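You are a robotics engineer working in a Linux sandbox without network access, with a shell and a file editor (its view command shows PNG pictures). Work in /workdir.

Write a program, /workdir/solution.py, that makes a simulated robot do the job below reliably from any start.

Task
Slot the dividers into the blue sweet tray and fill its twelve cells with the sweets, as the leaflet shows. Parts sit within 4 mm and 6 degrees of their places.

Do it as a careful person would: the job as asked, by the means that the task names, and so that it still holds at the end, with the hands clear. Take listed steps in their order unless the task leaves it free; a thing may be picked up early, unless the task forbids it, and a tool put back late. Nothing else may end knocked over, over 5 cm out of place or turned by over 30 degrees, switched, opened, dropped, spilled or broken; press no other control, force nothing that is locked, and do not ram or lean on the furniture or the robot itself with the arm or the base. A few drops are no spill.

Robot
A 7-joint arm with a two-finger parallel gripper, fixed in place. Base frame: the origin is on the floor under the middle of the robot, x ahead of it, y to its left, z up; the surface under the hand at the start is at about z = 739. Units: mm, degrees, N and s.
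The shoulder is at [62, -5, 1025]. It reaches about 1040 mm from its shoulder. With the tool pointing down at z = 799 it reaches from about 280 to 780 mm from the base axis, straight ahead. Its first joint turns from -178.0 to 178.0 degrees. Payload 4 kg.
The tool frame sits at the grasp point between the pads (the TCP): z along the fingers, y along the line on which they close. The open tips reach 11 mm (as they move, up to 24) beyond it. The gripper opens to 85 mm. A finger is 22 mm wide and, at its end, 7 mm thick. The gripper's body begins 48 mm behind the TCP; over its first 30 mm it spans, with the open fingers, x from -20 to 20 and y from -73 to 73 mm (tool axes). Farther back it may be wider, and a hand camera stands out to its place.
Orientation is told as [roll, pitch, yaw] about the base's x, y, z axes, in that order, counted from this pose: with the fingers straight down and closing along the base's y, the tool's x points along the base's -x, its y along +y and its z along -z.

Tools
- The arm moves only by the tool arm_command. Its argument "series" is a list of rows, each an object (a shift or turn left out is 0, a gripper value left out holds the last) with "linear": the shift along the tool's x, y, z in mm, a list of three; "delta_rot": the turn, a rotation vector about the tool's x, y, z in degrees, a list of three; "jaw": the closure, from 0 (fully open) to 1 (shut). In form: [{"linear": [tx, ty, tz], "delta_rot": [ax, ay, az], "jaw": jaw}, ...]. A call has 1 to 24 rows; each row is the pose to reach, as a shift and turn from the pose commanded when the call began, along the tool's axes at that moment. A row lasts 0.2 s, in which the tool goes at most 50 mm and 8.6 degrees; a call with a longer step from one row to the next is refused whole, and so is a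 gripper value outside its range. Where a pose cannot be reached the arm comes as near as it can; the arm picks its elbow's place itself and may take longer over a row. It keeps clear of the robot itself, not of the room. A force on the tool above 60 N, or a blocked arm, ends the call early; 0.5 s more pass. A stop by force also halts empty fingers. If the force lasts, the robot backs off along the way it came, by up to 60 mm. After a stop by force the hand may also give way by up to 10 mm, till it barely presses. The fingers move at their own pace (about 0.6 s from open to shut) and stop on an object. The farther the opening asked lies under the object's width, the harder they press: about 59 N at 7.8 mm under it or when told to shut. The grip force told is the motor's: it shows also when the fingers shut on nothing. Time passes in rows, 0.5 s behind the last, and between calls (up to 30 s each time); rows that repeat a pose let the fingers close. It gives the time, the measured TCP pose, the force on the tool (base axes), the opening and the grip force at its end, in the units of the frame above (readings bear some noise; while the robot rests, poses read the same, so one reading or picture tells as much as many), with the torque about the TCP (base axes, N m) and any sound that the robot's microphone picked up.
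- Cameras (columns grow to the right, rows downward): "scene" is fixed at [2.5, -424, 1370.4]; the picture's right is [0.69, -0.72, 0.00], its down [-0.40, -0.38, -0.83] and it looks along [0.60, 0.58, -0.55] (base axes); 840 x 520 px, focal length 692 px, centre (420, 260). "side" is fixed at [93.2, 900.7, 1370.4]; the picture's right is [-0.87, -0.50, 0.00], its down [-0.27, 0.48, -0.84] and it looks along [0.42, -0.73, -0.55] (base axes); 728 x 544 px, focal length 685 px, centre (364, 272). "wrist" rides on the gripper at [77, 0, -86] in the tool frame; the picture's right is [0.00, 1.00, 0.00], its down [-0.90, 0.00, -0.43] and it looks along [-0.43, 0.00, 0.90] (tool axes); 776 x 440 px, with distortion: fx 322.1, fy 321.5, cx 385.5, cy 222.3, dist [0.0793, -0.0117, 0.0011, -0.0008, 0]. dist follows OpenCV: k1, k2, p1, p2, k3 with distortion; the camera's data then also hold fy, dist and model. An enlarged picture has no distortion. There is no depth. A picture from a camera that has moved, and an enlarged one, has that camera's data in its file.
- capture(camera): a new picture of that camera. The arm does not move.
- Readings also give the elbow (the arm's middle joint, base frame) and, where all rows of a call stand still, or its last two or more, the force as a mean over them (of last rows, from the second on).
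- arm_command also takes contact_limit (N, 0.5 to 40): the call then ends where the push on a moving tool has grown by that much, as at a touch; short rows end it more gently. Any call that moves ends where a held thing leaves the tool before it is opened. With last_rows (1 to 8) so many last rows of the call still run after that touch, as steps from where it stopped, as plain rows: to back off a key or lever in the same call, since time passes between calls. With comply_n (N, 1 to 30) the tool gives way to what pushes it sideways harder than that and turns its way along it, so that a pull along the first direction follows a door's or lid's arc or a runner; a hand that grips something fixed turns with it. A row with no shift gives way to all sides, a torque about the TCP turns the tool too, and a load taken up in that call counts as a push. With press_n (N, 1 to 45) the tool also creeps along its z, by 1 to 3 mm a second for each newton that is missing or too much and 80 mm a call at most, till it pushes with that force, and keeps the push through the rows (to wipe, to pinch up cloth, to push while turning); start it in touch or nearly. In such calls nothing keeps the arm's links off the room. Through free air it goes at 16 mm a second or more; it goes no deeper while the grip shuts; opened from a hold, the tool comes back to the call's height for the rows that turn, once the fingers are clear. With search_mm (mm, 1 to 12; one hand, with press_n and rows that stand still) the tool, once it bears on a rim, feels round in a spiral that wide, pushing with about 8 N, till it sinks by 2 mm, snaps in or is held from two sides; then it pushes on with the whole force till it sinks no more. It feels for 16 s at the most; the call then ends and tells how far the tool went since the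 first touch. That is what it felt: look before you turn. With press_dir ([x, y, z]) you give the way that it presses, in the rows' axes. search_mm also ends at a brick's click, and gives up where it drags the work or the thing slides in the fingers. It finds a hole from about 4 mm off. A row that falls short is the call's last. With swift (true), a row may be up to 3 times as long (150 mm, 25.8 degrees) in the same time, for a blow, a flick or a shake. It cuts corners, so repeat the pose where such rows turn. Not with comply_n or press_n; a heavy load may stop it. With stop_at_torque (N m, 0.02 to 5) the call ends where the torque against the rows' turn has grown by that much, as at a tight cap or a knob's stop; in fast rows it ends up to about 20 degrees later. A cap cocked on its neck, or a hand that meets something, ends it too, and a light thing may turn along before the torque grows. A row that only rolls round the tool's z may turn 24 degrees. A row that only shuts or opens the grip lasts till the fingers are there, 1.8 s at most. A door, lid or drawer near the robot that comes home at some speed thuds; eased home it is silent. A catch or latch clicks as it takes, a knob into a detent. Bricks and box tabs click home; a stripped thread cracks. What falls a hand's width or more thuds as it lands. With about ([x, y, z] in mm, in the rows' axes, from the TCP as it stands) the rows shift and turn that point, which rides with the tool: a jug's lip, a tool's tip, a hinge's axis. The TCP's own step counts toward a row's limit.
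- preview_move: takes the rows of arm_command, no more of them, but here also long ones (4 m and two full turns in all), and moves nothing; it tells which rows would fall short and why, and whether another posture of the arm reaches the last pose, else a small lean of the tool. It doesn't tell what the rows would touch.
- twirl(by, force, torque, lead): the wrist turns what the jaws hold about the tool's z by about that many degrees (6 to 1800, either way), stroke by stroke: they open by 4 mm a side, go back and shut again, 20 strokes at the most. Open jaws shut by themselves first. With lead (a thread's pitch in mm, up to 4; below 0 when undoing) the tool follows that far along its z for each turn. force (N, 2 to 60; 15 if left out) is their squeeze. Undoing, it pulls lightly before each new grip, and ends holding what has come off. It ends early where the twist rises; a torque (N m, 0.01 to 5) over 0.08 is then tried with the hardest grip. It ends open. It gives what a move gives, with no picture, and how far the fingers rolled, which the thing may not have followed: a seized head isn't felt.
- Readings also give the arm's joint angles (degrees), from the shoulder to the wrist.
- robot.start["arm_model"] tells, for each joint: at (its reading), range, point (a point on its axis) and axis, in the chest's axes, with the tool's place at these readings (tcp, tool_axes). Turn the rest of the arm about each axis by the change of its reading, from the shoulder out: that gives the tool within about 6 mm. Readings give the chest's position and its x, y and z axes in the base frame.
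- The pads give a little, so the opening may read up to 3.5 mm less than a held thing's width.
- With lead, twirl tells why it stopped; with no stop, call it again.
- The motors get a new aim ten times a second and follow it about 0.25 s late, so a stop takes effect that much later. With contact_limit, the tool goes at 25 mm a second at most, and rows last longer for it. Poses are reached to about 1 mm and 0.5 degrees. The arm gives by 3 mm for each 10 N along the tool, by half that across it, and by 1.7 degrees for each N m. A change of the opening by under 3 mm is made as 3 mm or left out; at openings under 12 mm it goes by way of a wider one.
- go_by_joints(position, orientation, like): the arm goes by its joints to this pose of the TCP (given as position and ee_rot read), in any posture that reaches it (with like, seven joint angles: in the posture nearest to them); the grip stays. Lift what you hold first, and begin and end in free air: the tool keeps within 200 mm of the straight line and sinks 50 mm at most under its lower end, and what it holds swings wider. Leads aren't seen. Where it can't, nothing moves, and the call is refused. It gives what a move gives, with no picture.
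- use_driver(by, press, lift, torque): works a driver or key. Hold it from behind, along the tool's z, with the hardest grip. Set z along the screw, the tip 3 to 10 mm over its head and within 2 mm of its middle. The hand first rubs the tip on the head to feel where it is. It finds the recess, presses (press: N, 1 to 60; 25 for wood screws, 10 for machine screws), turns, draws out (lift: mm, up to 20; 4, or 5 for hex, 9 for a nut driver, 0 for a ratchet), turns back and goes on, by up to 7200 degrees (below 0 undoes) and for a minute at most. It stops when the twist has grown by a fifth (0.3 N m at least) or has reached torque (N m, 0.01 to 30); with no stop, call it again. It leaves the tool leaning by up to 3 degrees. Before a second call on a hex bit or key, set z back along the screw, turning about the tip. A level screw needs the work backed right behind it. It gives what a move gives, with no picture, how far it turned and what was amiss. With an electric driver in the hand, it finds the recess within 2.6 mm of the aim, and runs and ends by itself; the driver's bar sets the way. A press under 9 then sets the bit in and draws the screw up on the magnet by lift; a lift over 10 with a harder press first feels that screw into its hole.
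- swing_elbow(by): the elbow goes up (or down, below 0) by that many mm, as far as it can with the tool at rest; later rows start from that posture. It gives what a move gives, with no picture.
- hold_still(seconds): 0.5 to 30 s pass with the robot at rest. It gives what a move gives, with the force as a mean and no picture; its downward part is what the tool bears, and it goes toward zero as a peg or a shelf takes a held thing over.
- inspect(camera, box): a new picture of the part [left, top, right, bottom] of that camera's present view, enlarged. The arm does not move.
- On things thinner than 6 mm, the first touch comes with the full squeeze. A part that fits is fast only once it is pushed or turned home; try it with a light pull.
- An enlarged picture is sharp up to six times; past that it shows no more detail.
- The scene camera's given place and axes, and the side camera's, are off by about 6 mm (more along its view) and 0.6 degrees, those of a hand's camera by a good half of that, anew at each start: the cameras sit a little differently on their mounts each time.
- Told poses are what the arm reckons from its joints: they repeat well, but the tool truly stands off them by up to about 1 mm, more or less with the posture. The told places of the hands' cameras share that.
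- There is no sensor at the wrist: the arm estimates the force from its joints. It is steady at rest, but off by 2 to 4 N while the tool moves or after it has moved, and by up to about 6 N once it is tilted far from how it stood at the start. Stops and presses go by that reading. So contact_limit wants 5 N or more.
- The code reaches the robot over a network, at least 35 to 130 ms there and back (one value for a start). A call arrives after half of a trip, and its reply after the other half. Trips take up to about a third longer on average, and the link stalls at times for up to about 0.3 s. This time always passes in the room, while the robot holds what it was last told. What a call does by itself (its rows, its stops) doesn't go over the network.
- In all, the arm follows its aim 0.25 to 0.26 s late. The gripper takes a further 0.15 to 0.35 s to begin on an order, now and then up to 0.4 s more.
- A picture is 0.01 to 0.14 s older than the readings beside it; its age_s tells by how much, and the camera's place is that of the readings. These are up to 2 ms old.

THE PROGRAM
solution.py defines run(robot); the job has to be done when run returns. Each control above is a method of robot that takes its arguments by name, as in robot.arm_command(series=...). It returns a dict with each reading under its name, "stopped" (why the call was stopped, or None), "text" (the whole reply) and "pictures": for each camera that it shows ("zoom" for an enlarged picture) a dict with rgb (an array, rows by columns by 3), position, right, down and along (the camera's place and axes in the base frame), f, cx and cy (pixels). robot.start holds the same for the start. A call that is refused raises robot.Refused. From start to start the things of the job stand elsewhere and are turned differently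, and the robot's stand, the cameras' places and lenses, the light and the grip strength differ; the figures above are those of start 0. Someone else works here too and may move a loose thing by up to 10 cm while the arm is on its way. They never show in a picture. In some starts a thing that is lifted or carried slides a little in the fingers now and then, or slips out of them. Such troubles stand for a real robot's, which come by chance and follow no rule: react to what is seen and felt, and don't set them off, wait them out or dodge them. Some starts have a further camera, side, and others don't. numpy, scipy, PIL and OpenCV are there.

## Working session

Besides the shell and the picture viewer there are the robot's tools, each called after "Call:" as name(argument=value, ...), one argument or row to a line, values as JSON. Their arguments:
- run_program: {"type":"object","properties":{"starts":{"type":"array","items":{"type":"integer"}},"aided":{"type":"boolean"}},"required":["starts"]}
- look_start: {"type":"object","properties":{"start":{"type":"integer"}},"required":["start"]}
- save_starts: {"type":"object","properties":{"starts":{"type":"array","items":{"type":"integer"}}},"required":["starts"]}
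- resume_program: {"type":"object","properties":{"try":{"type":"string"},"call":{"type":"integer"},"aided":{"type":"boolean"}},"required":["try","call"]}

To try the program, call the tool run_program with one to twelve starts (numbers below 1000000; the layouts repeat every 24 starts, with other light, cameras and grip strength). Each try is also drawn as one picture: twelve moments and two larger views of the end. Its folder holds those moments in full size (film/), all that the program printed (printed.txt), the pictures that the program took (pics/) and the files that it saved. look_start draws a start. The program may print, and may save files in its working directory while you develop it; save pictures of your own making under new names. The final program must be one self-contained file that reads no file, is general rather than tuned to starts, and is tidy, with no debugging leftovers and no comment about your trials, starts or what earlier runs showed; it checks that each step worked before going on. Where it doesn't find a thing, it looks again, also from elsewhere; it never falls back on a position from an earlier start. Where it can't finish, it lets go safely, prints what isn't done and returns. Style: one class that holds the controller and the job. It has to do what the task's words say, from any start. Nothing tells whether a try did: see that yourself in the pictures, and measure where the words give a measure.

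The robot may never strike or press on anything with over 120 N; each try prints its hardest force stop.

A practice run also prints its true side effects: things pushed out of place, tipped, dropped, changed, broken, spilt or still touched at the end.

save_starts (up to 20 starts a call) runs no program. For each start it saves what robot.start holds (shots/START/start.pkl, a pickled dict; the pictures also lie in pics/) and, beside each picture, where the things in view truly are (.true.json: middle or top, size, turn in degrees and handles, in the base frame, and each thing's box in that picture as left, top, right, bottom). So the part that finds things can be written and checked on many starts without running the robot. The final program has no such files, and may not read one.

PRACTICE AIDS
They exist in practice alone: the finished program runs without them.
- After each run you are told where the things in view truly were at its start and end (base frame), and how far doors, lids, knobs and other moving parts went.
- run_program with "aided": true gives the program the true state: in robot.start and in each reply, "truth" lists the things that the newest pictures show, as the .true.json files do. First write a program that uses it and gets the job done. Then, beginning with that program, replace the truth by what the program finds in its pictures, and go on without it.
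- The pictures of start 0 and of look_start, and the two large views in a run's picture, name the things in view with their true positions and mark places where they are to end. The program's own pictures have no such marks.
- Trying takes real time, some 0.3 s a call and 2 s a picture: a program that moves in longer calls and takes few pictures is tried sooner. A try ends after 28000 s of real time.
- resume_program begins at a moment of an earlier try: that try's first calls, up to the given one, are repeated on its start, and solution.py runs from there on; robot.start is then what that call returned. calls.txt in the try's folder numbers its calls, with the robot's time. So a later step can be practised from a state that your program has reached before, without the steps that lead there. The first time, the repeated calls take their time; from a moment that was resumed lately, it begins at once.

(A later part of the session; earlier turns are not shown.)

```bash
cd /workdir; sed -n 1,340p dev/main.py
```

```text
"""Slots the dividers into the blue sweet tray and fills its cells as the leaflet shows.

Lengths are in mm and angles in degrees. A hand pose is [x, y, z, heading, lean, roll]: the
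heading is the side on which the wrist camera stands, the lean swings the fingertips toward
that side, and the roll tilts the line along which the jaws close.
"""
from contextlib import suppress
from functools import cache
from itertools import product

import cv2
import numpy as np
from scipy import ndimage
from scipy.optimize import least_squares
from scipy.spatial import ConvexHull, cKDTree
from scipy.spatial.transform import Rotation

UP = np.array([0.0, 0.0, 1.0])

# The robot.
SHOULDER = np.array([60.0, 0.0, 1025.0])
UPPER_ARM, FOREARM, WRIST_TO_TCP = 420.8, 314.4, 309.5
NEAREST, FARTHEST, LEAST_BEND, MOST_BEND = 262.0, 722.0, 13.0, 106.0
CAMERA = np.array([77.0, 0.0, -86.0])
WIDE_OPEN = 85.0
THIN_TIP = 6.0  # Only this much of a finger is thin enough to pass between a sweet and a divider.
ROUGH_TABLE = 739.0

# The tray, its dividers and their rack.
TRAY_HALF = np.array([125.0, 94.5])
TRAY_HEIGHT, TRAY_FLOOR, RIM_RADIUS, CELL = 30.0, 3.5, 1.3, 61.0
LONG, SHORT, PLATE_HEIGHT = 242.0, 181.0, 28.0
NOTCHES = {LONG: list(product((-CELL, 0, CELL), (-5, -11))), SHORT: list(product((-CELL / 2, CELL / 2), (5, 11)))}
GRID_TOP = TRAY_FLOOR + PLATE_HEIGHT
RACK, RACK_PITCH, RACK_TOP = (SHORT, SHORT, SHORT, LONG, LONG), 29.0, 33.0
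RACK_HALF, RACK_FLOOR, COMB_WIDTH, COMB_TOP = (61.0, 70.0), 5.0, 17.0, 15.0

# The leaflet: places in cell pitches to the right of and beyond the tray's middle, in order.
DIVIDERS = [(LONG, (0, 0.5)), (LONG, (0, -0.5)), (SHORT, (-1, 0)), (SHORT, (0, 0)), (SHORT, (1, 0))]
FILLING = {
    "tart": [(-1.5, 1), (1.5, 1), (-1.5, -1), (1.5, -1)],
    "square": [(-0.5, 1), (-1.5, 0), (1.5, 0), (0.5, -1)],
    "drop": [(0.5, 1), (-0.5, -1)],
    "ball": [(-0.5, 0), (0.5, 0)],
}

# The sweets: width, height of the widest part, how far below that the pads take them,
# and the openings that hold them gently and that let them go inside a cell.
WIDTH = {"tart": 44.0, "square": 35.0, "drop": 41.0, "ball": 39.6}
HEIGHT = {"tart": 21.5, "square": 27.0, "drop": 27.0, "ball": 29.5}
RIM = {"tart": 18.5, "square": 28.0, "drop": 14.3, "ball": 14.0}
OVERLAP = {"tart": 8.0, "square": 8.0, "drop": 4.0, "ball": 4.0}
HOLD = {"tart": 40.2, "square": 32.8, "drop": 38.8, "ball": 37.4}
LET_GO = {"tart": 46.0, "square": 39.0, "drop": 44.0, "ball": 43.0}
SQUARE_HALF = 17.1
CARRY, RELAY_COST, NO_ROOM = 42.0, 50.0, 100.0
CROSSWISE = -10.0

# Colours are weights on the logarithms of red, green and blue.
BRIGHT, PALE, RED, PINK, VIOLET = (1 / 3, 1 / 3, 1 / 3), (-1, 0, 1), (1, -1, 0), (0.5, -1, 0.5), (0, -1, 1)
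GREEN, YELLOW = (-0.5, 1, -0.5), (0.5, 0.5, -0.3)
# A sweet's clearest outline from above: its colour, radius and height. The drop's is a thin line.
OUTLINES = {"tart": (PALE, 15.5, 18.0), "square": (PINK, SQUARE_HALF, 26.0),
            "drop": (YELLOW, 21.0, 14.3), "ball": (GREEN, 20.3, 14.0)}
# A sweet's shape as (radius, height) of rings.
PROFILES = {"tart": [(19.3, 0), (22, 19), (20.5, 21.5)], "square": [(24.3, 0), (24.3, 27)],
            "drop": [(17, 0), (20.6, 14.3), (14, 22), (6, 27)], "ball": [(16, 0), (19.8, 14), (13, 23), (5, 29.5)]}
# How bright, pale and pink its case and its topping are, at least and at most.
SHADES = {"tart": [[(4.5, -1.3, -0.35), (5.6, -0.4, 0.0)], [(5.0, -0.4, -0.15), (5.7, 0.1, 0.05)]],
          "square": [[(4.8, -0.45, -0.1), (5.7, 0.1, 0.06)], [(4.8, -0.7, 0.08), (5.7, 0.05, 0.5)]],
          "drop": [[(4.2, -1.9, -0.8), (5.4, -0.7, -0.15)], [(4.0, -1.2, -0.08), (5.1, -0.3, 0.25)]],
          "ball": [[(3.5, -0.45, -1.0), (5.0, 0.7, -0.25)], [(4.8, -0.55, -0.16), (5.7, 0.0, 0.05)]]}
# A sweet's marks: a colour, two radii to compare it on, and the contrasts that score 0 and 1.
MARKS = {
    "tart": [(PALE, 12, 17, 0.05, 0.4), (RED, 19.5, 12, 0, 0.15), (PALE, 11, None, -0.6, -0.25),
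             (BRIGHT, 12, 18.5, 0, 0.15), (BRIGHT, 2, 13, -0.2, -0.05)],
    "square": [(VIOLET, 14, 27, 0, 0.12), (VIOLET, 11, None, -0.28, -0.06), (PINK, 13, None, -0.02, 0.04), (RED, 13, None, 0, 0.12),
               (BRIGHT, 4, 21, -0.2, 0.02), (BRIGHT, 13, None, 4.3, 4.8), (BRIGHT, 14, 3, -0.25, -0.1)],
    "drop": [(PINK, 11, 19.5, 0, 0.22), (BRIGHT, None, 14.5, -5.1, -4.7), (RED, 15, 20, -0.06, 0.1),
             (PINK, 5, 18, 0, 0.18), (BRIGHT, 5, 17.5, -0.25, 0.1), (RED, 9, None, 0.05, 0.25)],
    "ball": [(BRIGHT, 11, 18, 0.3, 0.7), (RED, 11, 17, -0.11, 0.08), (BRIGHT, 3, 18, 0.3, 0.7),
             (BRIGHT, 9, None, 4.2, 4.7)],
}


# ---------------------------------------------------------------- geometry

def unit(angle):
    angle = np.radians(angle)
    return np.stack([np.cos(angle), np.sin(angle), np.zeros_like(angle)], -1)


def bearing(vector):
    return float(np.degrees(np.arctan2(vector[1], vector[0])))


def wrap(angle, period=360.0):
    return (angle + period / 2) % period - period / 2


def apart(a, b):
    return np.linalg.norm((np.asarray(a)[..., :2] - b[:2]), axis=-1)


def tool_axes(heading, lean, roll=0.0):
    return Rotation.from_euler("ZXY", [heading, roll, -lean], degrees=True).as_matrix() * [1, -1, -1]


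def pose_of(position, axes):
    heading, roll, lean = Rotation.from_matrix(axes * [1, -1, -1]).as_euler("ZXY", degrees=True)
    out = bearing(position - SHOULDER)
    return np.r_[position, out + wrap(heading - out), -lean, roll]


def pose_at(point, heading, lean, spot, roll=0.0):
    """The hand pose that puts a spot, given in tool axes, at a point."""
    return np.r_[point - tool_axes(heading, lean, roll) @ spot, heading, lean, roll]


def pose_along(point, direction, spot, tilt=0.0):
    """The pose with a spot at a point, the tool's x in a direction and the fingers tilted about that."""
    y = unit(bearing(direction) - 90)
    axes = np.column_stack([direction, y, np.cross(direction, y)]) @ Rotation.from_euler("x", tilt, degrees=True).as_matrix()
    return pose_of(point - axes @ spot, axes)


def shifted(pose, shift):
    return pose + np.r_[shift, 0, 0, 0]


def wrist_of(pose):
    return pose[:3] - WRIST_TO_TCP * tool_axes(*pose[3:])[:, 2] - SHOULDER


def wrist_bend(pose):
    """How much steeper the tool points than the forearm, with the elbow up."""
    wrist, tool = wrist_of(pose), tool_axes(*pose[3:])[:, 2]
    stretch, outward = np.linalg.norm(wrist), tool @ unit(bearing(wrist))
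    forearm = np.arccos(np.clip((FOREARM ** 2 + stretch ** 2 - UPPER_ARM ** 2) / (2 * FOREARM * stretch), -1, 1))
    bend = np.arctan2(-tool[2], outward) - forearm + np.arcsin(wrist[2] / stretch)
    return np.degrees(min(bend, np.arccos(np.cos(bend) * min(np.hypot(tool[2], outward), 1))))


def beyond_reach(pose):
    stretch, bend = np.linalg.norm(wrist_of(pose)), wrist_bend(pose)
    return max(stretch - FARTHEST, NEAREST - stretch, 3 * (LEAST_BEND - bend), 12 * (bend - MOST_BEND), 0.0)


def strain(pose):
    """The cost of working at a pose, and just above it, close to the limits of the arm."""
    twist = abs(wrap(pose[3] - bearing(wrist_of(pose))))
    return (6 * max(beyond_reach(pose), beyond_reach(shifted(pose, 35 * UP))) + 0.4 * max(25 - wrist_bend(pose), 0)
            + 0.06 * twist + 3 * max(twist - 115, 0))


def into_reach(pose, margin=8.0):
    """The pose, shifted level and with less lean where the arm could not take it otherwise."""
    for lean in np.linspace(pose[4], 0, 25):
        pose = np.r_[pose[:4], lean, pose[5]]
        wrist = wrist_of(pose)
        out = np.hypot(*wrist[:2])
        limits = np.sqrt(np.maximum(np.square([NEAREST + margin, FARTHEST - margin]) - wrist[2] ** 2, 0))
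        reached = shifted(pose, unit(bearing(wrist)) * (np.clip(out, *limits) - out))
        if wrist_bend(reached) > LEAST_BEND + min(margin, 10) / 3:
            break
    return reached


def tip_reach(opening):
    return np.sqrt(57.15 ** 2 - (opening / 2 - 4.9) ** 2) - 32.7


def edge_in_hand(lean):
    """Where the middle of a held divider's top edge lies in tool axes."""
    return np.array([7 * np.sin(np.radians(lean)), 0, 14 - 7 * np.cos(np.radians(lean))])


def foot_in_hand(kind, lean):
    """Where a sweet's foot lies in tool axes when the lowest part of the pads holds its rim."""
    axes, tip = tool_axes(0, lean), tip_reach(HOLD[kind])
    pad = np.array([(x, 0, tip - z) for x in range(-11, 12) for z in range(16)]) @ axes.T
    level = pad[:, 2].min() + OVERLAP[kind] + 0.06 * abs(lean)
    below = pad[pad[:, 2] < level, 0]
    return np.array([(below.min() + below.max()) / 2, 0, level - RIM[kind]]) @ axes


def righting(up):
    """The cost, lean and roll of setting down a held thing, whose up is given in tool axes, most nearly upright."""
    ways = np.array([(lean, 0) for lean in range(-40, 56, 5)] + list(product((-15, 0, 15), (-45, 45))))
    levels = Rotation.from_euler("XY", ways[:, ::-1] * [1, -1], degrees=True).as_matrix()[:, 2] * [1, -1, -1]
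    costs = np.degrees(np.arccos(np.clip(levels @ up, -1, 1))) + 0.15 * np.linalg.norm(ways, axis=1)
    return costs.min(), *ways[costs.argmin()]


def span(sweet, pose):
    """A sweet's width between the jaws."""
    return WIDTH[sweet["kind"]] * (np.abs(unit(pose[3] - sweet["turn"])).sum() if sweet["kind"] == "square" else 1)


def clearance(pose, opening, points, load=None):
    """Least distance from the hand, and a sweet whose foot is at load, to any of the points."""
    w, tip = opening / 2, tip_reach(opening)
    boxes = np.array([[-11, w, tip - 38, 11, w + 7, tip], [-8, w, tip - 38, 8, w + 14, tip - THIN_TIP],
                      [-14, w, -45, 14, w + 15, tip - 37], [-10, w, -45, 10, w + 33, tip - 42],
                      [-20, 0, -80, 20, w / 2 + 53, -42], [-58, 0, -130, 40, 45, -78],
                      [40, 0, -115, 100, 30, -78], [-45, 0, -165, 75, 45, -125], [-60, 0, -380, 60, 60, -165]])
    axes = tool_axes(*pose[3:])
    points = points[apart(points, pose) < 300]
    local = (points - pose[:3]) @ axes
    local[:, 1] = np.abs(local[:, 1])
    gaps = np.maximum(boxes[:, :3] - local[:, None], local[:, None] - boxes[:, 3:])
    least = np.sqrt((np.maximum(gaps, 0) ** 2).sum(-1).min(initial=1e4)) or gaps.max(-1).min()
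    if load is not None:
        foot = pose[:3] + axes @ load
        least = min(least, np.maximum(apart(points, foot) - 25, foot[2] - points[:, 2]).min(initial=100))
    return least


def crowding(room):
    """The cost of leaving the hand only so much room."""
    return 2 * max(12 - room, 0) + 30 * max(4 - room, 0)


def pinching(room):
    """The cost of so little room where there is no choice but to reach in."""
    return 4 * max(6 - room, 0) + NO_ROOM * (room < 1.5)


def cheapest(options, surcharge):
    """The (cost, choice) that is cheapest once a surcharge, which is slow to reckon, is added."""
    best = np.inf, None
    for cost, choice in sorted(options, key=lambda option: option[0]):
        if cost < best[0]:
            best = min(best, (cost + surcharge(choice), choice), key=lambda option: option[0])
    return best


def steps(route, stride):
    """Poses along a route, about a stride apart and all within reach."""
    def divided(route, stride, turn):
        for a, b in zip(route, route[1:]):
            count = int(max(np.linalg.norm((b - a)[:3]) / stride, np.linalg.norm((b - a)[3:]) / turn)) + 1
            yield from np.linspace(a, b, count + 1)[1:]

    inner = [into_reach(pose, -10) for pose in divided(route, stride, 6)][:-1]
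    return list(divided([route[0], *inner, route[-1]], 45, 8))


def grid(centre, heading, half, step):
    """Level grid of points; its rows follow each other along the heading."""
    right, ahead = (np.arange(-size, size + step / 2, step) for size in half)
    return centre + right[None, :, None] * unit(heading - 90.0) + ahead[:, None, None] * unit(heading)


def row(centre, direction, length):
    return grid(centre, direction, (0, length / 2), 2.0)[:, 0]


def frame(centre, heading, half):
    points = grid(centre, heading, half, 1.0)
    return np.vstack([points[0], points[-1], points[:, 0], points[:, -1]])[::4]


# ---------------------------------------------------------------- pictures

def project(view, points):
    local = (points - view["eye"]) @ view["axes"]
    depth = np.maximum(local[..., 2], 1e-3)
    x, y = local[..., 0] / depth, local[..., 1] / depth
    k1, k2, p1, p2, k3 = view["dist"]
    r2 = np.minimum(x * x + y * y, 2.5)
    radial = 1 + r2 * (k1 + r2 * (k2 + r2 * k3)) + 2 * np.clip(p1 * y + p2 * x, -0.05, 0.05)
    return np.stack([x * radial + p2 * r2, y * radial + p1 * r2], -1) * view["focal"] + view["centre"]


def sample(view, points):
    """The colours seen at points; NaN where they are out of view or behind the hand."""
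    pixels = np.clip(project(view, points), -9, 9999).astype(np.float32)
    rows = pixels.reshape(-1, pixels.shape[-2], 2)
    return cv2.remap(view["rgb"], rows, None, cv2.INTER_LINEAR, borderValue=(np.nan,) * 3).reshape(points.shape)


def make_view(picture, mount=np.zeros(6)):
    axes = Rotation.from_matrix(np.column_stack([picture[name] for name in ("right", "down", "along")]))
    return {"rgb": picture["rgb"].astype(np.float32),
            "eye": picture["position"] + axes.apply(mount[:3]),
            "axes": (axes * Rotation.from_rotvec(mount[3:], degrees=True)).as_matrix(),
            "focal": np.array([picture["f"], picture.get("fy", picture["f"])]),
            "centre": np.array([picture["cx"], picture["cy"]]) - 0.5,
            "dist": picture.get("dist", np.zeros(5))}


def blank_hand(view, position, axes, opening, margin):
    w, tip = opening / 2, tip_reach(opening)
    parts = ([(11, w, tip), (11, w + 7, tip), (8, w + 14, tip - THIN_TIP), (11, w, tip - 38), (11, w + 14, tip - 38)],
             [(14, w, tip - 36), (14, w + 29, tip - 36), (20, w / 2 + 56, -60), (20, 8, -60), (20, w, tip - 50)],
             [(20, 0, -49), (20, 40, -49), (20, 0, -60), (20, 40, -60)])
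    hidden = np.zeros(view["rgb"].shape[:2], np.uint8)
    for part in parts:
        for side in (-1, 1):
            corners = [(face * (x + margin), side * (y + dy), z + margin)
                       for x, y, z in part for face in (-1, 1) for dy in (-margin, margin)]
            pixels = project(view, position + np.array(corners) @ axes.T)
            cv2.fillConvexPoly(hidden, cv2.convexHull(pixels.round().astype(np.int32)), 1)
    view["rgb"][hidden > 0] = np.nan


def relief(views, table, heading):
    """Points on all that stands on the table, matched between views from one height."""
    eye, step = views[0]["eye"], 1.3
    lift = eye[2] - table
    points = grid(eye - lift * UP + 40 * unit(heading), heading, (330, 330), step)

    def detail(view):
        image = np.log(sample(view, points) + 25)
        return np.nan_to_num(cv2.GaussianBlur(image, (3, 3), 0.7) - cv2.GaussianBlur(image, (9, 9), 2.5))

    def power(a, b):
        return cv2.blur(cv2.transform(a * b, np.ones((1, 3))), (9, 9))

    first, others = detail(views[0]), [detail(view) for view in views[1:]]
    own = power(first, first)
    best, share = np.zeros_like(own), np.zeros_like(own)
    for parallax in np.arange(-0.75, 2.0, 0.02):
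        match = 1.0
        for view, image in zip(views[1:], others):
            base = (view["eye"] - eye) * parallax / step
            shift = np.float32([[1, 0, base @ unit(heading - 90.0)], [0, 1, base @ unit(heading)]])
            moved = cv2.warpAffine(image, shift, own.shape[::-1])
            match = np.minimum(match, 2 * power(first, moved) / (own + power(moved, moved) + 1e-4))
        share[match > best] = parallax / (1 + parallax)
        best = np.maximum(best, match)
    good = (best > 0.75) & (np.linalg.norm(first, axis=-1) > 0.08) & (share * lift > -15)
    return points[good] + (eye - points[good]) * share[good][:, None]


# ---------------------------------------------------------------- finding the tray

def blueness(rgb):
    return (rgb[..., 2] - rgb[..., 0]) / (rgb[..., 2] + rgb[..., 0] + 20)
```

```bash
cd /workdir; sed -n 590,1000p dev/main.py
```

```text
    return max((fit for fit in fits if unaccounted(fit[1][None], tops)), key=lambda fit: fit[0], default=(0, None))[1]


# ---------------------------------------------------------------- finding the sweets

def spot_sweets(view, centre, half, kinds=MARKS, hidden=2, step=1.25):
    """(score, kind, point) of all that looks like a sweet on a level patch, best first."""
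    points = grid(centre, 0.0, (half, half), step)
    size, pad = len(points), int(30 / step)
    image = np.log(sample(view, grid(centre, 0.0, (half + pad * step,) * 2, step)) + 8)
    image = cv2.GaussianBlur(image, (3, 3), 0.8 / step)

    def ring(channel, radius):
        if radius is None:
            return 0
        shifts = pad + np.round(radius / step * unit(np.arange(0, 360, 22.5))[:, :2]).astype(int)
        return np.stack([channel[i:i + size, j:j + size] for i, j in shifts], -1)

    found = []
    for kind in kinds:
        marks = []
        for colour, radius, other, least, full in kinds[kind]:
            channel = image @ np.float32(colour)
            contrast = np.sort(ring(channel, radius) - ring(channel, other), -1)
            mark = (contrast[..., 1:6].mean(-1) - least) / (full - least)
            marks.append(np.where(np.isnan(contrast[..., -1 - hidden]), 0, mark))
        score = np.minimum(np.min(marks, 0), 1) + 0.1 * marks[0]
        peaks = (score > 0.2) & (score == ndimage.maximum_filter(score, int(30 / step)))
        found += [(float(value), kind, point) for value, point in zip(score[peaks], points[peaks])]
    return sorted(found, key=lambda sweet: -sweet[0])


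def fit_round(view, centre, kind):
    """Middle, radius, roughness and turn of a round sweet's outline on the level of centre."""
    colour, radius, _ = OUTLINES[kind]
    spokes, order = unit(np.arange(0, 360, 2.5)), 2 if kind == "drop" else 1
    for reach in (4.5, 2.0):
        radii = radius + np.arange(-reach - 2, reach + 2, 0.2)
        channel = np.log(sample(view, centre + spokes[:, None] * radii[:, None]) + 25) @ np.float32(colour)
        channel -= channel[:, :1]
        fall = -ndimage.gaussian_filter1d(channel, 3, order=order, truncate=3.3)[:, 10:-10]
        seen = ~np.isnan(fall).any(1)
        if seen.sum() < 30:
            return centre, radius, np.inf, 0.0
        found = radii[10 + fall[seen].argmax(1)] - radius
        design = np.c_[spokes[seen, :2], np.ones(seen.sum())]
        fit = least_squares(lambda x: design @ x - found, np.zeros(3), loss="cauchy", f_scale=0.8)
        centre, radius = centre + [*fit.x[:2], 0], radius + fit.x[2]
    return centre, radius, np.median(np.abs(fit.fun)), 0.0


def tint(rgb):
    light = np.log(rgb + 25)
    return light - light.mean(-1, keepdims=True)


def fit_square(view, centre, turn=None):
    """Middle, half width, roughness and turn of a square's top, from the edges whose sides are hidden."""
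    spots = np.arange(-12, 12.1)
    own = np.median(tint(np.nan_to_num(sample(view, grid(centre, 0.0, (8, 8), 2.0)))), (0, 1))

    def edges(turn, reach):
        normals = unit(turn + 90.0 * np.arange(4))
        normals = normals[normals @ (view["eye"] - centre) < SQUARE_HALF + 2]
        offsets = np.arange(-reach - 2, reach + 2, 0.2)
        out = (SQUARE_HALF + offsets)[:, None] * normals[:, None, None]
        rgb = sample(view, centre + out + spots[:, None, None] * np.cross(UP, normals)[:, None, None])
        unlike = np.linalg.norm(tint(rgb) - own, axis=-1)
        change = ndimage.gaussian_filter(rgb, (0, 1, 3, 0), order=(0, 0, 1, 0), mode="nearest", truncate=2.5)
        weight = np.minimum(unlike[..., 20:] / 0.08, 1) / (1 + (unlike[..., :-20] / 0.25) ** 4)
        weight *= unlike[..., 20:].max(-1, keepdims=True) > 0
        return normals, offsets[10:-10], np.nan_to_num(np.linalg.norm(change, axis=-1)[..., 10:-10] * weight)

    if turn is None:
        turn = max(np.arange(0, 90, 4.0), key=lambda turn: np.sqrt(edges(turn, 6)[2]).mean(1).max(1).mean())
    for reach in (6.0, 2.0):
        normals, offsets, rise = edges(turn, reach)
        seen = (rise.max(2) > 0.2 * np.percentile(rise.max(2), 80)).ravel()
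        if seen.sum() < 18:
            return centre, SQUARE_HALF, np.inf, turn
        design = np.c_[np.repeat(normals[:, :2], len(spots), 0), np.tile(-np.radians(spots), len(normals)), np.ones(len(seen))]
        found = offsets[rise.argmax(2)].ravel()
        fit = least_squares(lambda x: np.r_[(design @ x - found)[seen], x * [0.1, 0.1, 0.1, 1]], np.zeros(4),
                            loss="soft_l1", f_scale=0.3)
        centre, turn = centre + [*fit.x[:2], 0], turn + fit.x[2]
    return centre, SQUARE_HALF + fit.x[3], np.median(np.abs(fit.fun)), turn


def measure(view, kind, foot, turn=None):
    """Foot and turn of the upright sweet within a few mm of a foot, or None."""
    _, radius, height = OUTLINES[kind]
    centre = foot + height * UP
    centre, size, roughness, turn = fit_square(view, centre, turn) if kind == "square" else fit_round(view, centre, kind)
    if roughness > 0.7 or abs(size / radius - 1) > 0.09 or apart(centre, foot) > 8:
        return None
    return centre - height * UP, turn


def locate(view, kind, foot, on_table=True):
    """Foot and turn of the upright sweet within 15 mm of a foot, or None."""
    marks = MARKS[kind][1:] if kind == "square" and not on_table else MARKS[kind]
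    spots = spot_sweets(view, foot + 20 * UP, 15, {kind: marks}, 4, 1.0)
    return measure(view, kind, spots[0][2] - 20 * UP) if spots else None


def off_colour(kind, rgb):
    """How unlike a sweet's case, and its topping, these colours are, from 0 to 1."""
    shade = np.log(rgb + 25) @ np.float32([BRIGHT, PALE, PINK]).T
    return [np.nan_to_num(np.minimum(np.abs(shade - np.clip(shade, *limits)) @ (3, 5, 10), 1)) for limits in SHADES[kind]]


def spot_arrivals(earlier, later, kind, centre):
    """Points where a sweet may lie that earlier views from the same places lack; the clear and near ones first."""
    points, scores = grid(centre, 0.0, (500, 500), 2.0), []
    for before, view in zip(earlier, later):
        rgb = sample(view, points)
        around = [np.roll(rgb, step, (0, 1)) for step in product((-13, 0, 13), repeat=2) if any(step)]
        score = np.minimum(difference(rgb, sample(before, points)), np.median(difference(rgb, np.array(around)), 0))
        score = cv2.blur(score * (1 - np.minimum(*off_colour(kind, rgb))), (15, 15))
        scores.append(np.ma.array(score, mask=np.isnan(rgb[..., 0]) | (apart(points, view["eye"]) > 300)))
    score = np.ma.mean(np.ma.stack(scores), 0).filled(0)
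    peaks = (score > 0.2) & (score == ndimage.maximum_filter(score, 21))
    return points[peaks][np.argsort(apart(points[peaks], centre) / 3000 - score[peaks])]


@cache
def shape(kind, count=160):
    """Corners of a sweet about its middle; points on its skin, their normals, and which are topping."""
    spokes, middle = unit(np.arange(45, 405, 90 if kind == "square" else 22.5)), HEIGHT[kind] / 2
    corners = np.vstack([radius * spokes + (height - middle) * UP for radius, height in PROFILES[kind]])
    planes, levels = ConvexHull(corners).equations, np.linspace(-0.995, 0.995, count)[:, None]
    rays = levels * UP + np.sqrt(1 - levels ** 2) * unit(137.5 * np.arange(count))
    nearness = rays @ planes[:, :3].T / -planes[:, 3]
    skin = rays / nearness.max(1, keepdims=True)
    topping = (skin[:, 2] + middle > 17) & ((apart(skin, UP) < 16) | (kind == "square"))
    return corners, skin, planes[nearness.argmax(1), :3], topping


def body_scores(views, kind, centres, turns, blur):
    """How well the outline and the colours of a sweet show in the views at each of these poses."""
    corners, skin, normals = (part @ turns.inv().as_matrix() for part in shape(kind)[:3])
    spokes, centres = unit(np.arange(0, 360, 9.0))[:, :2], centres[:, None]
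    total = 0
    for view in views:
        sight = view["eye"] - centres.mean((0, 1))
        across = spokes @ np.linalg.svd(sight[None])[2][1:]
        support = (corners @ across.T).max(1)
        reach = 1 / (spokes @ spokes.T / support[:, None]).max(2, keepdims=True)
        inside, outside = (sample(view, centres + (reach + side * blur) * across) for side in (-1, 1))
        rgb = sample(view, centres + skin)
        weight = np.maximum(normals @ sight / np.linalg.norm(sight) - 0.1, 0) * ~np.isnan(rgb[..., 0]) + 1e-6
        case, topping = off_colour(kind, rgb)
        total += difference(inside, outside).mean(1) - 0.7 * np.average(np.where(shape(kind)[3], topping, case), 1, weight)
    return total / len(views)


def oddness(kind, centres, turns, table, others):
    """A penalty for poses in which a sweet is inside the table or other sweets, floats, or stands on an edge."""
    corners = shape(kind)[0] @ turns.inv().as_matrix()
    gap, weight = centres[:, 2] + corners[..., 2].min(1) - table, np.exp(-corners[..., 2:] / 2)
    support = (corners * weight).sum(1) / weight.sum(1)
    overlaps = [-1 - gap] + [24 - np.linalg.norm(centres - foot - 13 * UP, axis=1) for foot in others]
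    return 0.03 * np.maximum(overlaps, 0).sum(0) + 0.005 * np.clip(gap, 0, 8) + 0.003 * apart(support, UP)


def fit_body(views, kind, foot, others, seed):
    """Score, middle and turn of the sweet that lies anyhow near a point of the table, bred from random poses."""
    random, flips = np.random.default_rng(seed), Rotation.create_group("O")
    centres = foot + random.uniform((-28, -28, 10), (28, 28, 50), (6000, 3))
    turns = Rotation.random(len(centres), random)
    for scale in np.geomspace(4, 0.4, 24):
        scores = body_scores(views, kind, centres, turns, max(scale, 1.3)) - oddness(kind, centres, turns, foot[2], others)
        best = scores.max(), centres[scores.argmax()], turns[scores.argmax()]
        parents = random.choice(scores.argsort()[-int(20 * scale):], 500)
        steps = random.normal(size=(2, 500, 3)) * random.uniform(0, scale, (500, 1))
        flip = np.where(random.random(500) < 0.3, random.integers(24, size=500), flips.magnitude().argmin())
        centres, turns = centres[parents] + steps[0], turns[parents] * Rotation.from_rotvec(0.1 * steps[1]) * flips[flip]
    return best


# ---------------------------------------------------------------- the controller and the job

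class TrayFiller:
    def __init__(self, robot):
        self.robot = robot
        self.reading = robot.start
        self.aim = self.hand()
        self.pose = pose_of(*self.hand())
        self.opening = WIDE_OPEN
        self.mount = np.zeros(6)
        self.tray = None
        self.side = 1
        self.rack = None
        self.slot = len(RACK)
        self.slotted = []
        self.sweets = []
        self.clutter = np.zeros((0, 3))
        self.held = None
        self.load = None
        self.tried = []
        self.surveys = []
        self.filled = {}

    # ------------------------------------------------------------ moving

    def hand(self):
        """Measured position and axes of the tool."""
        turn = Rotation.from_euler("xyz", self.reading["ee_rot"], degrees=True)
        return np.array(self.reading["position"], float), turn.as_matrix() * [-1, 1, -1]

    def move(self, *route, opening=None, stride=36.0, touch=None):
        """Takes the hand along the route; False if it was stopped or fell short."""
        poses = steps([self.pose, *route], stride) + [route[-1]] * (1 if opening is None else 4)
        options = {} if touch is None else {"contact_limit": touch}
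        jaw = {} if opening is None else {"jaw": 1 - opening / WIDE_OPEN}
        self.opening = self.opening if opening is None else opening
        for first in range(0, len(poses), 24):
            (origin, axes), part = self.aim, poses[first:first + 24]
            rows = [{"linear": ((pose[:3] - origin) @ axes).tolist(), **jaw,
                     "delta_rot": Rotation.from_matrix(axes.T @ tool_axes(*pose[3:])).as_rotvec(degrees=True).tolist()}
                    for pose in part]
            self.reading = self.robot.arm_command(series=rows, **options)
            if self.arrived(part[-1]):
                continue
            if "left the tool" not in (self.reading["stopped"] or "") or (self.held and not self.holding()):
                return False
            reached = np.linalg.norm(np.array(part) - self.pose, axis=1).argmin()
            return self.move(*poses[min(first + reached + 1, len(poses) - 1):], stride=stride + 9, touch=touch)
        return True

    def arrived(self, pose):
        """Keeps track of the commanded pose, from which the next rows count."""
        (position, axes), wanted = self.hand(), tool_axes(*pose[3:])
        miss, twist = position - pose[:3], Rotation.from_matrix(axes @ wanted.T).as_rotvec()
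        if self.reading["stopped"] or np.linalg.norm(miss) > 4 or np.linalg.norm(twist) > 0.04:
            self.aim, self.pose = self.hand(), pose_of(*self.hand())
            return False
        self.aim, self.pose = (pose[:3] + 0.3 * miss, Rotation.from_rotvec(0.2 * twist).as_matrix() @ wanted), pose
        return True

    def grip(self, opening):
        self.opening = opening = min(opening, WIDE_OPEN)
        for _ in range(2):
            self.reading = self.robot.arm_command(series=[{"jaw": 1 - opening / WIDE_OPEN}])
            if not self.reading["stopped"]:
                return
            self.arrived(self.pose)

    def rise(self, height, **options):
        """Lifts the fingertips straight up to a height over the table."""
        corner = np.array([11, self.opening / 2 + 7, tip_reach(self.opening)])
        tips = self.pose[2] - np.abs(tool_axes(*self.pose[3:])[2]) @ corner - self.tray[2]
        return tips > height - 3 or self.move(shifted(self.pose, (height - tips) * UP), **options)

    def take_posture(self, out):
        """Brings the arm, elbow up and camera outward, to a pose well above the table."""
        pose = np.r_[SHOULDER + 430 * unit(out) + 20 * UP, out, 0, 0]
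        turn = Rotation.from_matrix(tool_axes(out, 0) * [-1, 1, -1]).as_euler("xyz", degrees=True)
        try:
            self.reading = self.robot.go_by_joints(position=pose[:3].tolist(), orientation=turn.tolist(),
                                                   like=[out, 15, 0, 90, 0, 75, 0])
            self.arrived(pose)
        except self.robot.Refused:
            wrist_turn = self.reading["joint angles"][6]
            self.pose[3] = out + wrist_turn + wrap(self.pose[3] - out - wrist_turn)
            self.move(pose)

    def travel(self, goal, opening=None):
        """Moves through free air round all that is tall; False if a held thing was lost."""
        tall = self.clutter[self.clutter[:, 2] > self.tray[2] + 36]
        widest, held = max(self.opening, opening or 0), self.held
        if abs(self.reading["joint angles"][2]) > 45 and not held:
            self.reading = self.robot.swing_elbow(by=200)
            self.arrived(self.pose)

        def room(poses):
            return min(clearance(pose, widest, tall, self.load) for pose in poses)

        for _ in range(2):
            enough = min(20, room([self.pose, goal]) - 2)
            shifts = [up * UP - back * unit(self.tray[3]) for up in (0, 50, 120) for back in (0, 60, 130)]
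            routes = [[goal]] + [[into_reach(shifted(pose, shift)) for pose in (self.pose, goal)] + [goal]
                                 for shift in shifts[1:]]
            route = routes[0]
            if room(steps([self.pose, goal], 20)) < enough:
                route = max(routes, key=lambda route: min(room(steps([self.pose, *route], 20)), enough))
            if self.move(*route, opening=opening, stride=24 if held else 36):
                return True
            if held and not self.held:
                return False
            self.move(into_reach(shifted(self.pose, 120 * UP - 80 * unit(self.tray[3])), 40))
            self.take_posture(bearing(goal[:3] - SHOULDER))
        raise RuntimeError("the arm does not get to where it has to work")

    # ------------------------------------------------------------ looking

    def view_of(self, picture):
        view = make_view(picture, self.mount)
        blank_hand(view, *self.hand(), self.reading["opening"], 1.0 if self.mount.any() else 6.0)
        return view

    def look(self):
        return self.view_of(self.robot.capture(camera="wrist")["pictures"]["wrist"])

    def look_from(self, eye, heading, lean=25.0):
        opening = WIDE_OPEN if self.opening < WIDE_OPEN and not self.held else None
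        while lean > 0 and wrist_bend(pose_at(eye, heading, lean, CAMERA)) < LEAST_BEND + 5:
            lean -= 1
        self.travel(into_reach(pose_at(eye, heading, lean, CAMERA)), opening)
        return self.look()

    def look_down(self, point, heading, aside=0 * UP):
        """A close view of a point, from as nearly straight above it, or a spot aside, as reach and room allow."""
        options = []
        for turn, lean, back in product((0, -30, 30, -60, 60), (5, 15, 25, 35, 45), (0, 35, 70)):
            pose = into_reach(pose_at(point + aside + 205 * UP - back * unit(self.tray[3]), heading + turn, lean, CAMERA))
            eye = pose[:3] + tool_axes(*pose[3:]) @ CAMERA
            askew = abs(pose[4] - 22 - 0.28 * (point - eye) @ unit(pose[3]))
            options.append((apart(eye, point + aside) + 0.2 * (abs(turn) + askew) + 5 * max(askew - 19, 0) + strain(pose), pose))
        self.travel(cheapest(options, lambda pose: 3 * crowding(clearance(pose, WIDE_OPEN, self.clutter) - 10))[1], WIDE_OPEN)
        return self.look()

    def in_tray(self, right, ahead, up):
        return self.tray[:3] + right * unit(self.tray[3] - 90) + ahead * unit(self.tray[3]) + up * UP

    def tray_coordinates(self, points):
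        return (points - self.tray[:3]) @ np.array([unit(self.tray[3] - 90), unit(self.tray[3]), UP]).T

    def find_tray(self):
        """Finds the tray and returns a view from straight above it."""
        def guesses():
            if self.tray is not None:
                yield self.tray
            for camera in self.robot.start["pictures"]:
                yield spot_tray(make_view(self.robot.capture(camera=camera)["pictures"][camera]), table)
            for out in (0.0, 35.0, 70.0, -35.0):
                yield np.r_[(SHOULDER + 580 * unit(out))[:2], table, out]

        table = self.tray[2] if self.mount.any() else ROUGH_TABLE
        for guess in guesses():
            if guess is not None and self.tray is None:
                self.take_posture(bearing(guess[:3] - SHOULDER))
            for _ in range(3):
                if guess is None:
                    break
                self.tray = guess
                view = self.look_from(self.in_tray(0, -50, 320), guess[3])
                guess = spot_tray(view, table)
                fit = fit_tray(view, self.tray if guess is None else guess, 14, not self.mount.any())
                if fit and len(set(fit[2])) == 4 and apart(fit[0], self.tray) < 25:
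                    self.tray = fit[0]
                    return view
        raise RuntimeError("the tray was not found")

    def calibrate(self):
        """Measures the tray, the table's height and how the wrist camera sits on its mount."""
        views = [self.find_tray()]
        side = self.side = 1 if wrap(bearing(self.tray[:3] - SHOULDER) - self.tray[3]) > 0 else -1
        for eye, turn, lean in (((-30 * side, -40, 320), -90 * side, 25), ((0, 45, 260), 0, 5),
                                ((90 * side, -30, 260), 90 * side, 42), ((30 * side, -40, 320), 90 * side, 25)):
            views.append(self.look_from(self.in_tray(*eye), self.tray[3] + turn, lean))
        fits = [fit_tray(view, self.tray, 14, True) for view in views]
        if sum(fit is not None for fit in fits) < 5:
            return False
        self.tray, self.mount = solve_mount(views, fits)
        return True

    def track_tray(self, view):
        """Follows the tray in a close view; False if it had to be looked for from above."""
        fit = fit_tray(view, self.tray, 8)
        if fit is None:
            self.find_tray()
            return False
        self.tray = np.r_[fit[0][:2], self.tray[2], fit[0][3]]
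        return True

    # ------------------------------------------------------------ dividers

    def sight_divider(self, slot):
        """Middle of the top edge of the divider in a slot of the rack and the heading along it, or None."""
        top, heading = self.in_rack(slot), self.rack[3] + 90 * self.side
        view = self.look_from(top + (RACK[slot] - 5) * UP - 6 * unit(heading), heading)
        return fit_divider(view, top, heading, RACK[slot])

    def track_rack(self, slot):
        """Follows the rack by the divider in a slot; False if that is not seen."""
        found = self.sight_divider(slot)
        if found:
            self.rack[3] = found[1] - 90 * self.side
            self.rack[:3] += found[0] - self.in_rack(slot)
        return found is not None

    def in_rack(self, slot):
        return self.rack[:3] + RACK_PITCH * (slot - 2) * unit(self.rack[3])

    def find_rack(self):
        for attempt, right in enumerate((0, 0, -60, 60, 0)):
            if attempt or self.rack is None:
                centre = self.in_tray(right, -205, RACK_TOP)
                view = self.look_from(centre + 290 * UP - 15 * (1 + attempt) * unit(self.tray[3]), self.tray[3], 20)
                self.rack = spot_rack(view, centre, self.tray[3], range(self.slot + 1))
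            if self.rack is not None and self.track_rack(self.slot):
                return
        raise RuntimeError("a divider was not found in the rack")

    def back_in_rack(self, slot):
        """Whether a divider that has fallen stands in its slot again, as seen from two sides."""
        found = self.sight_divider(slot)
        if found is None:
            return False
        view = self.look_from(found[0] + 230 * UP + 75 * unit(self.rack[3]), self.rack[3], 5)
```

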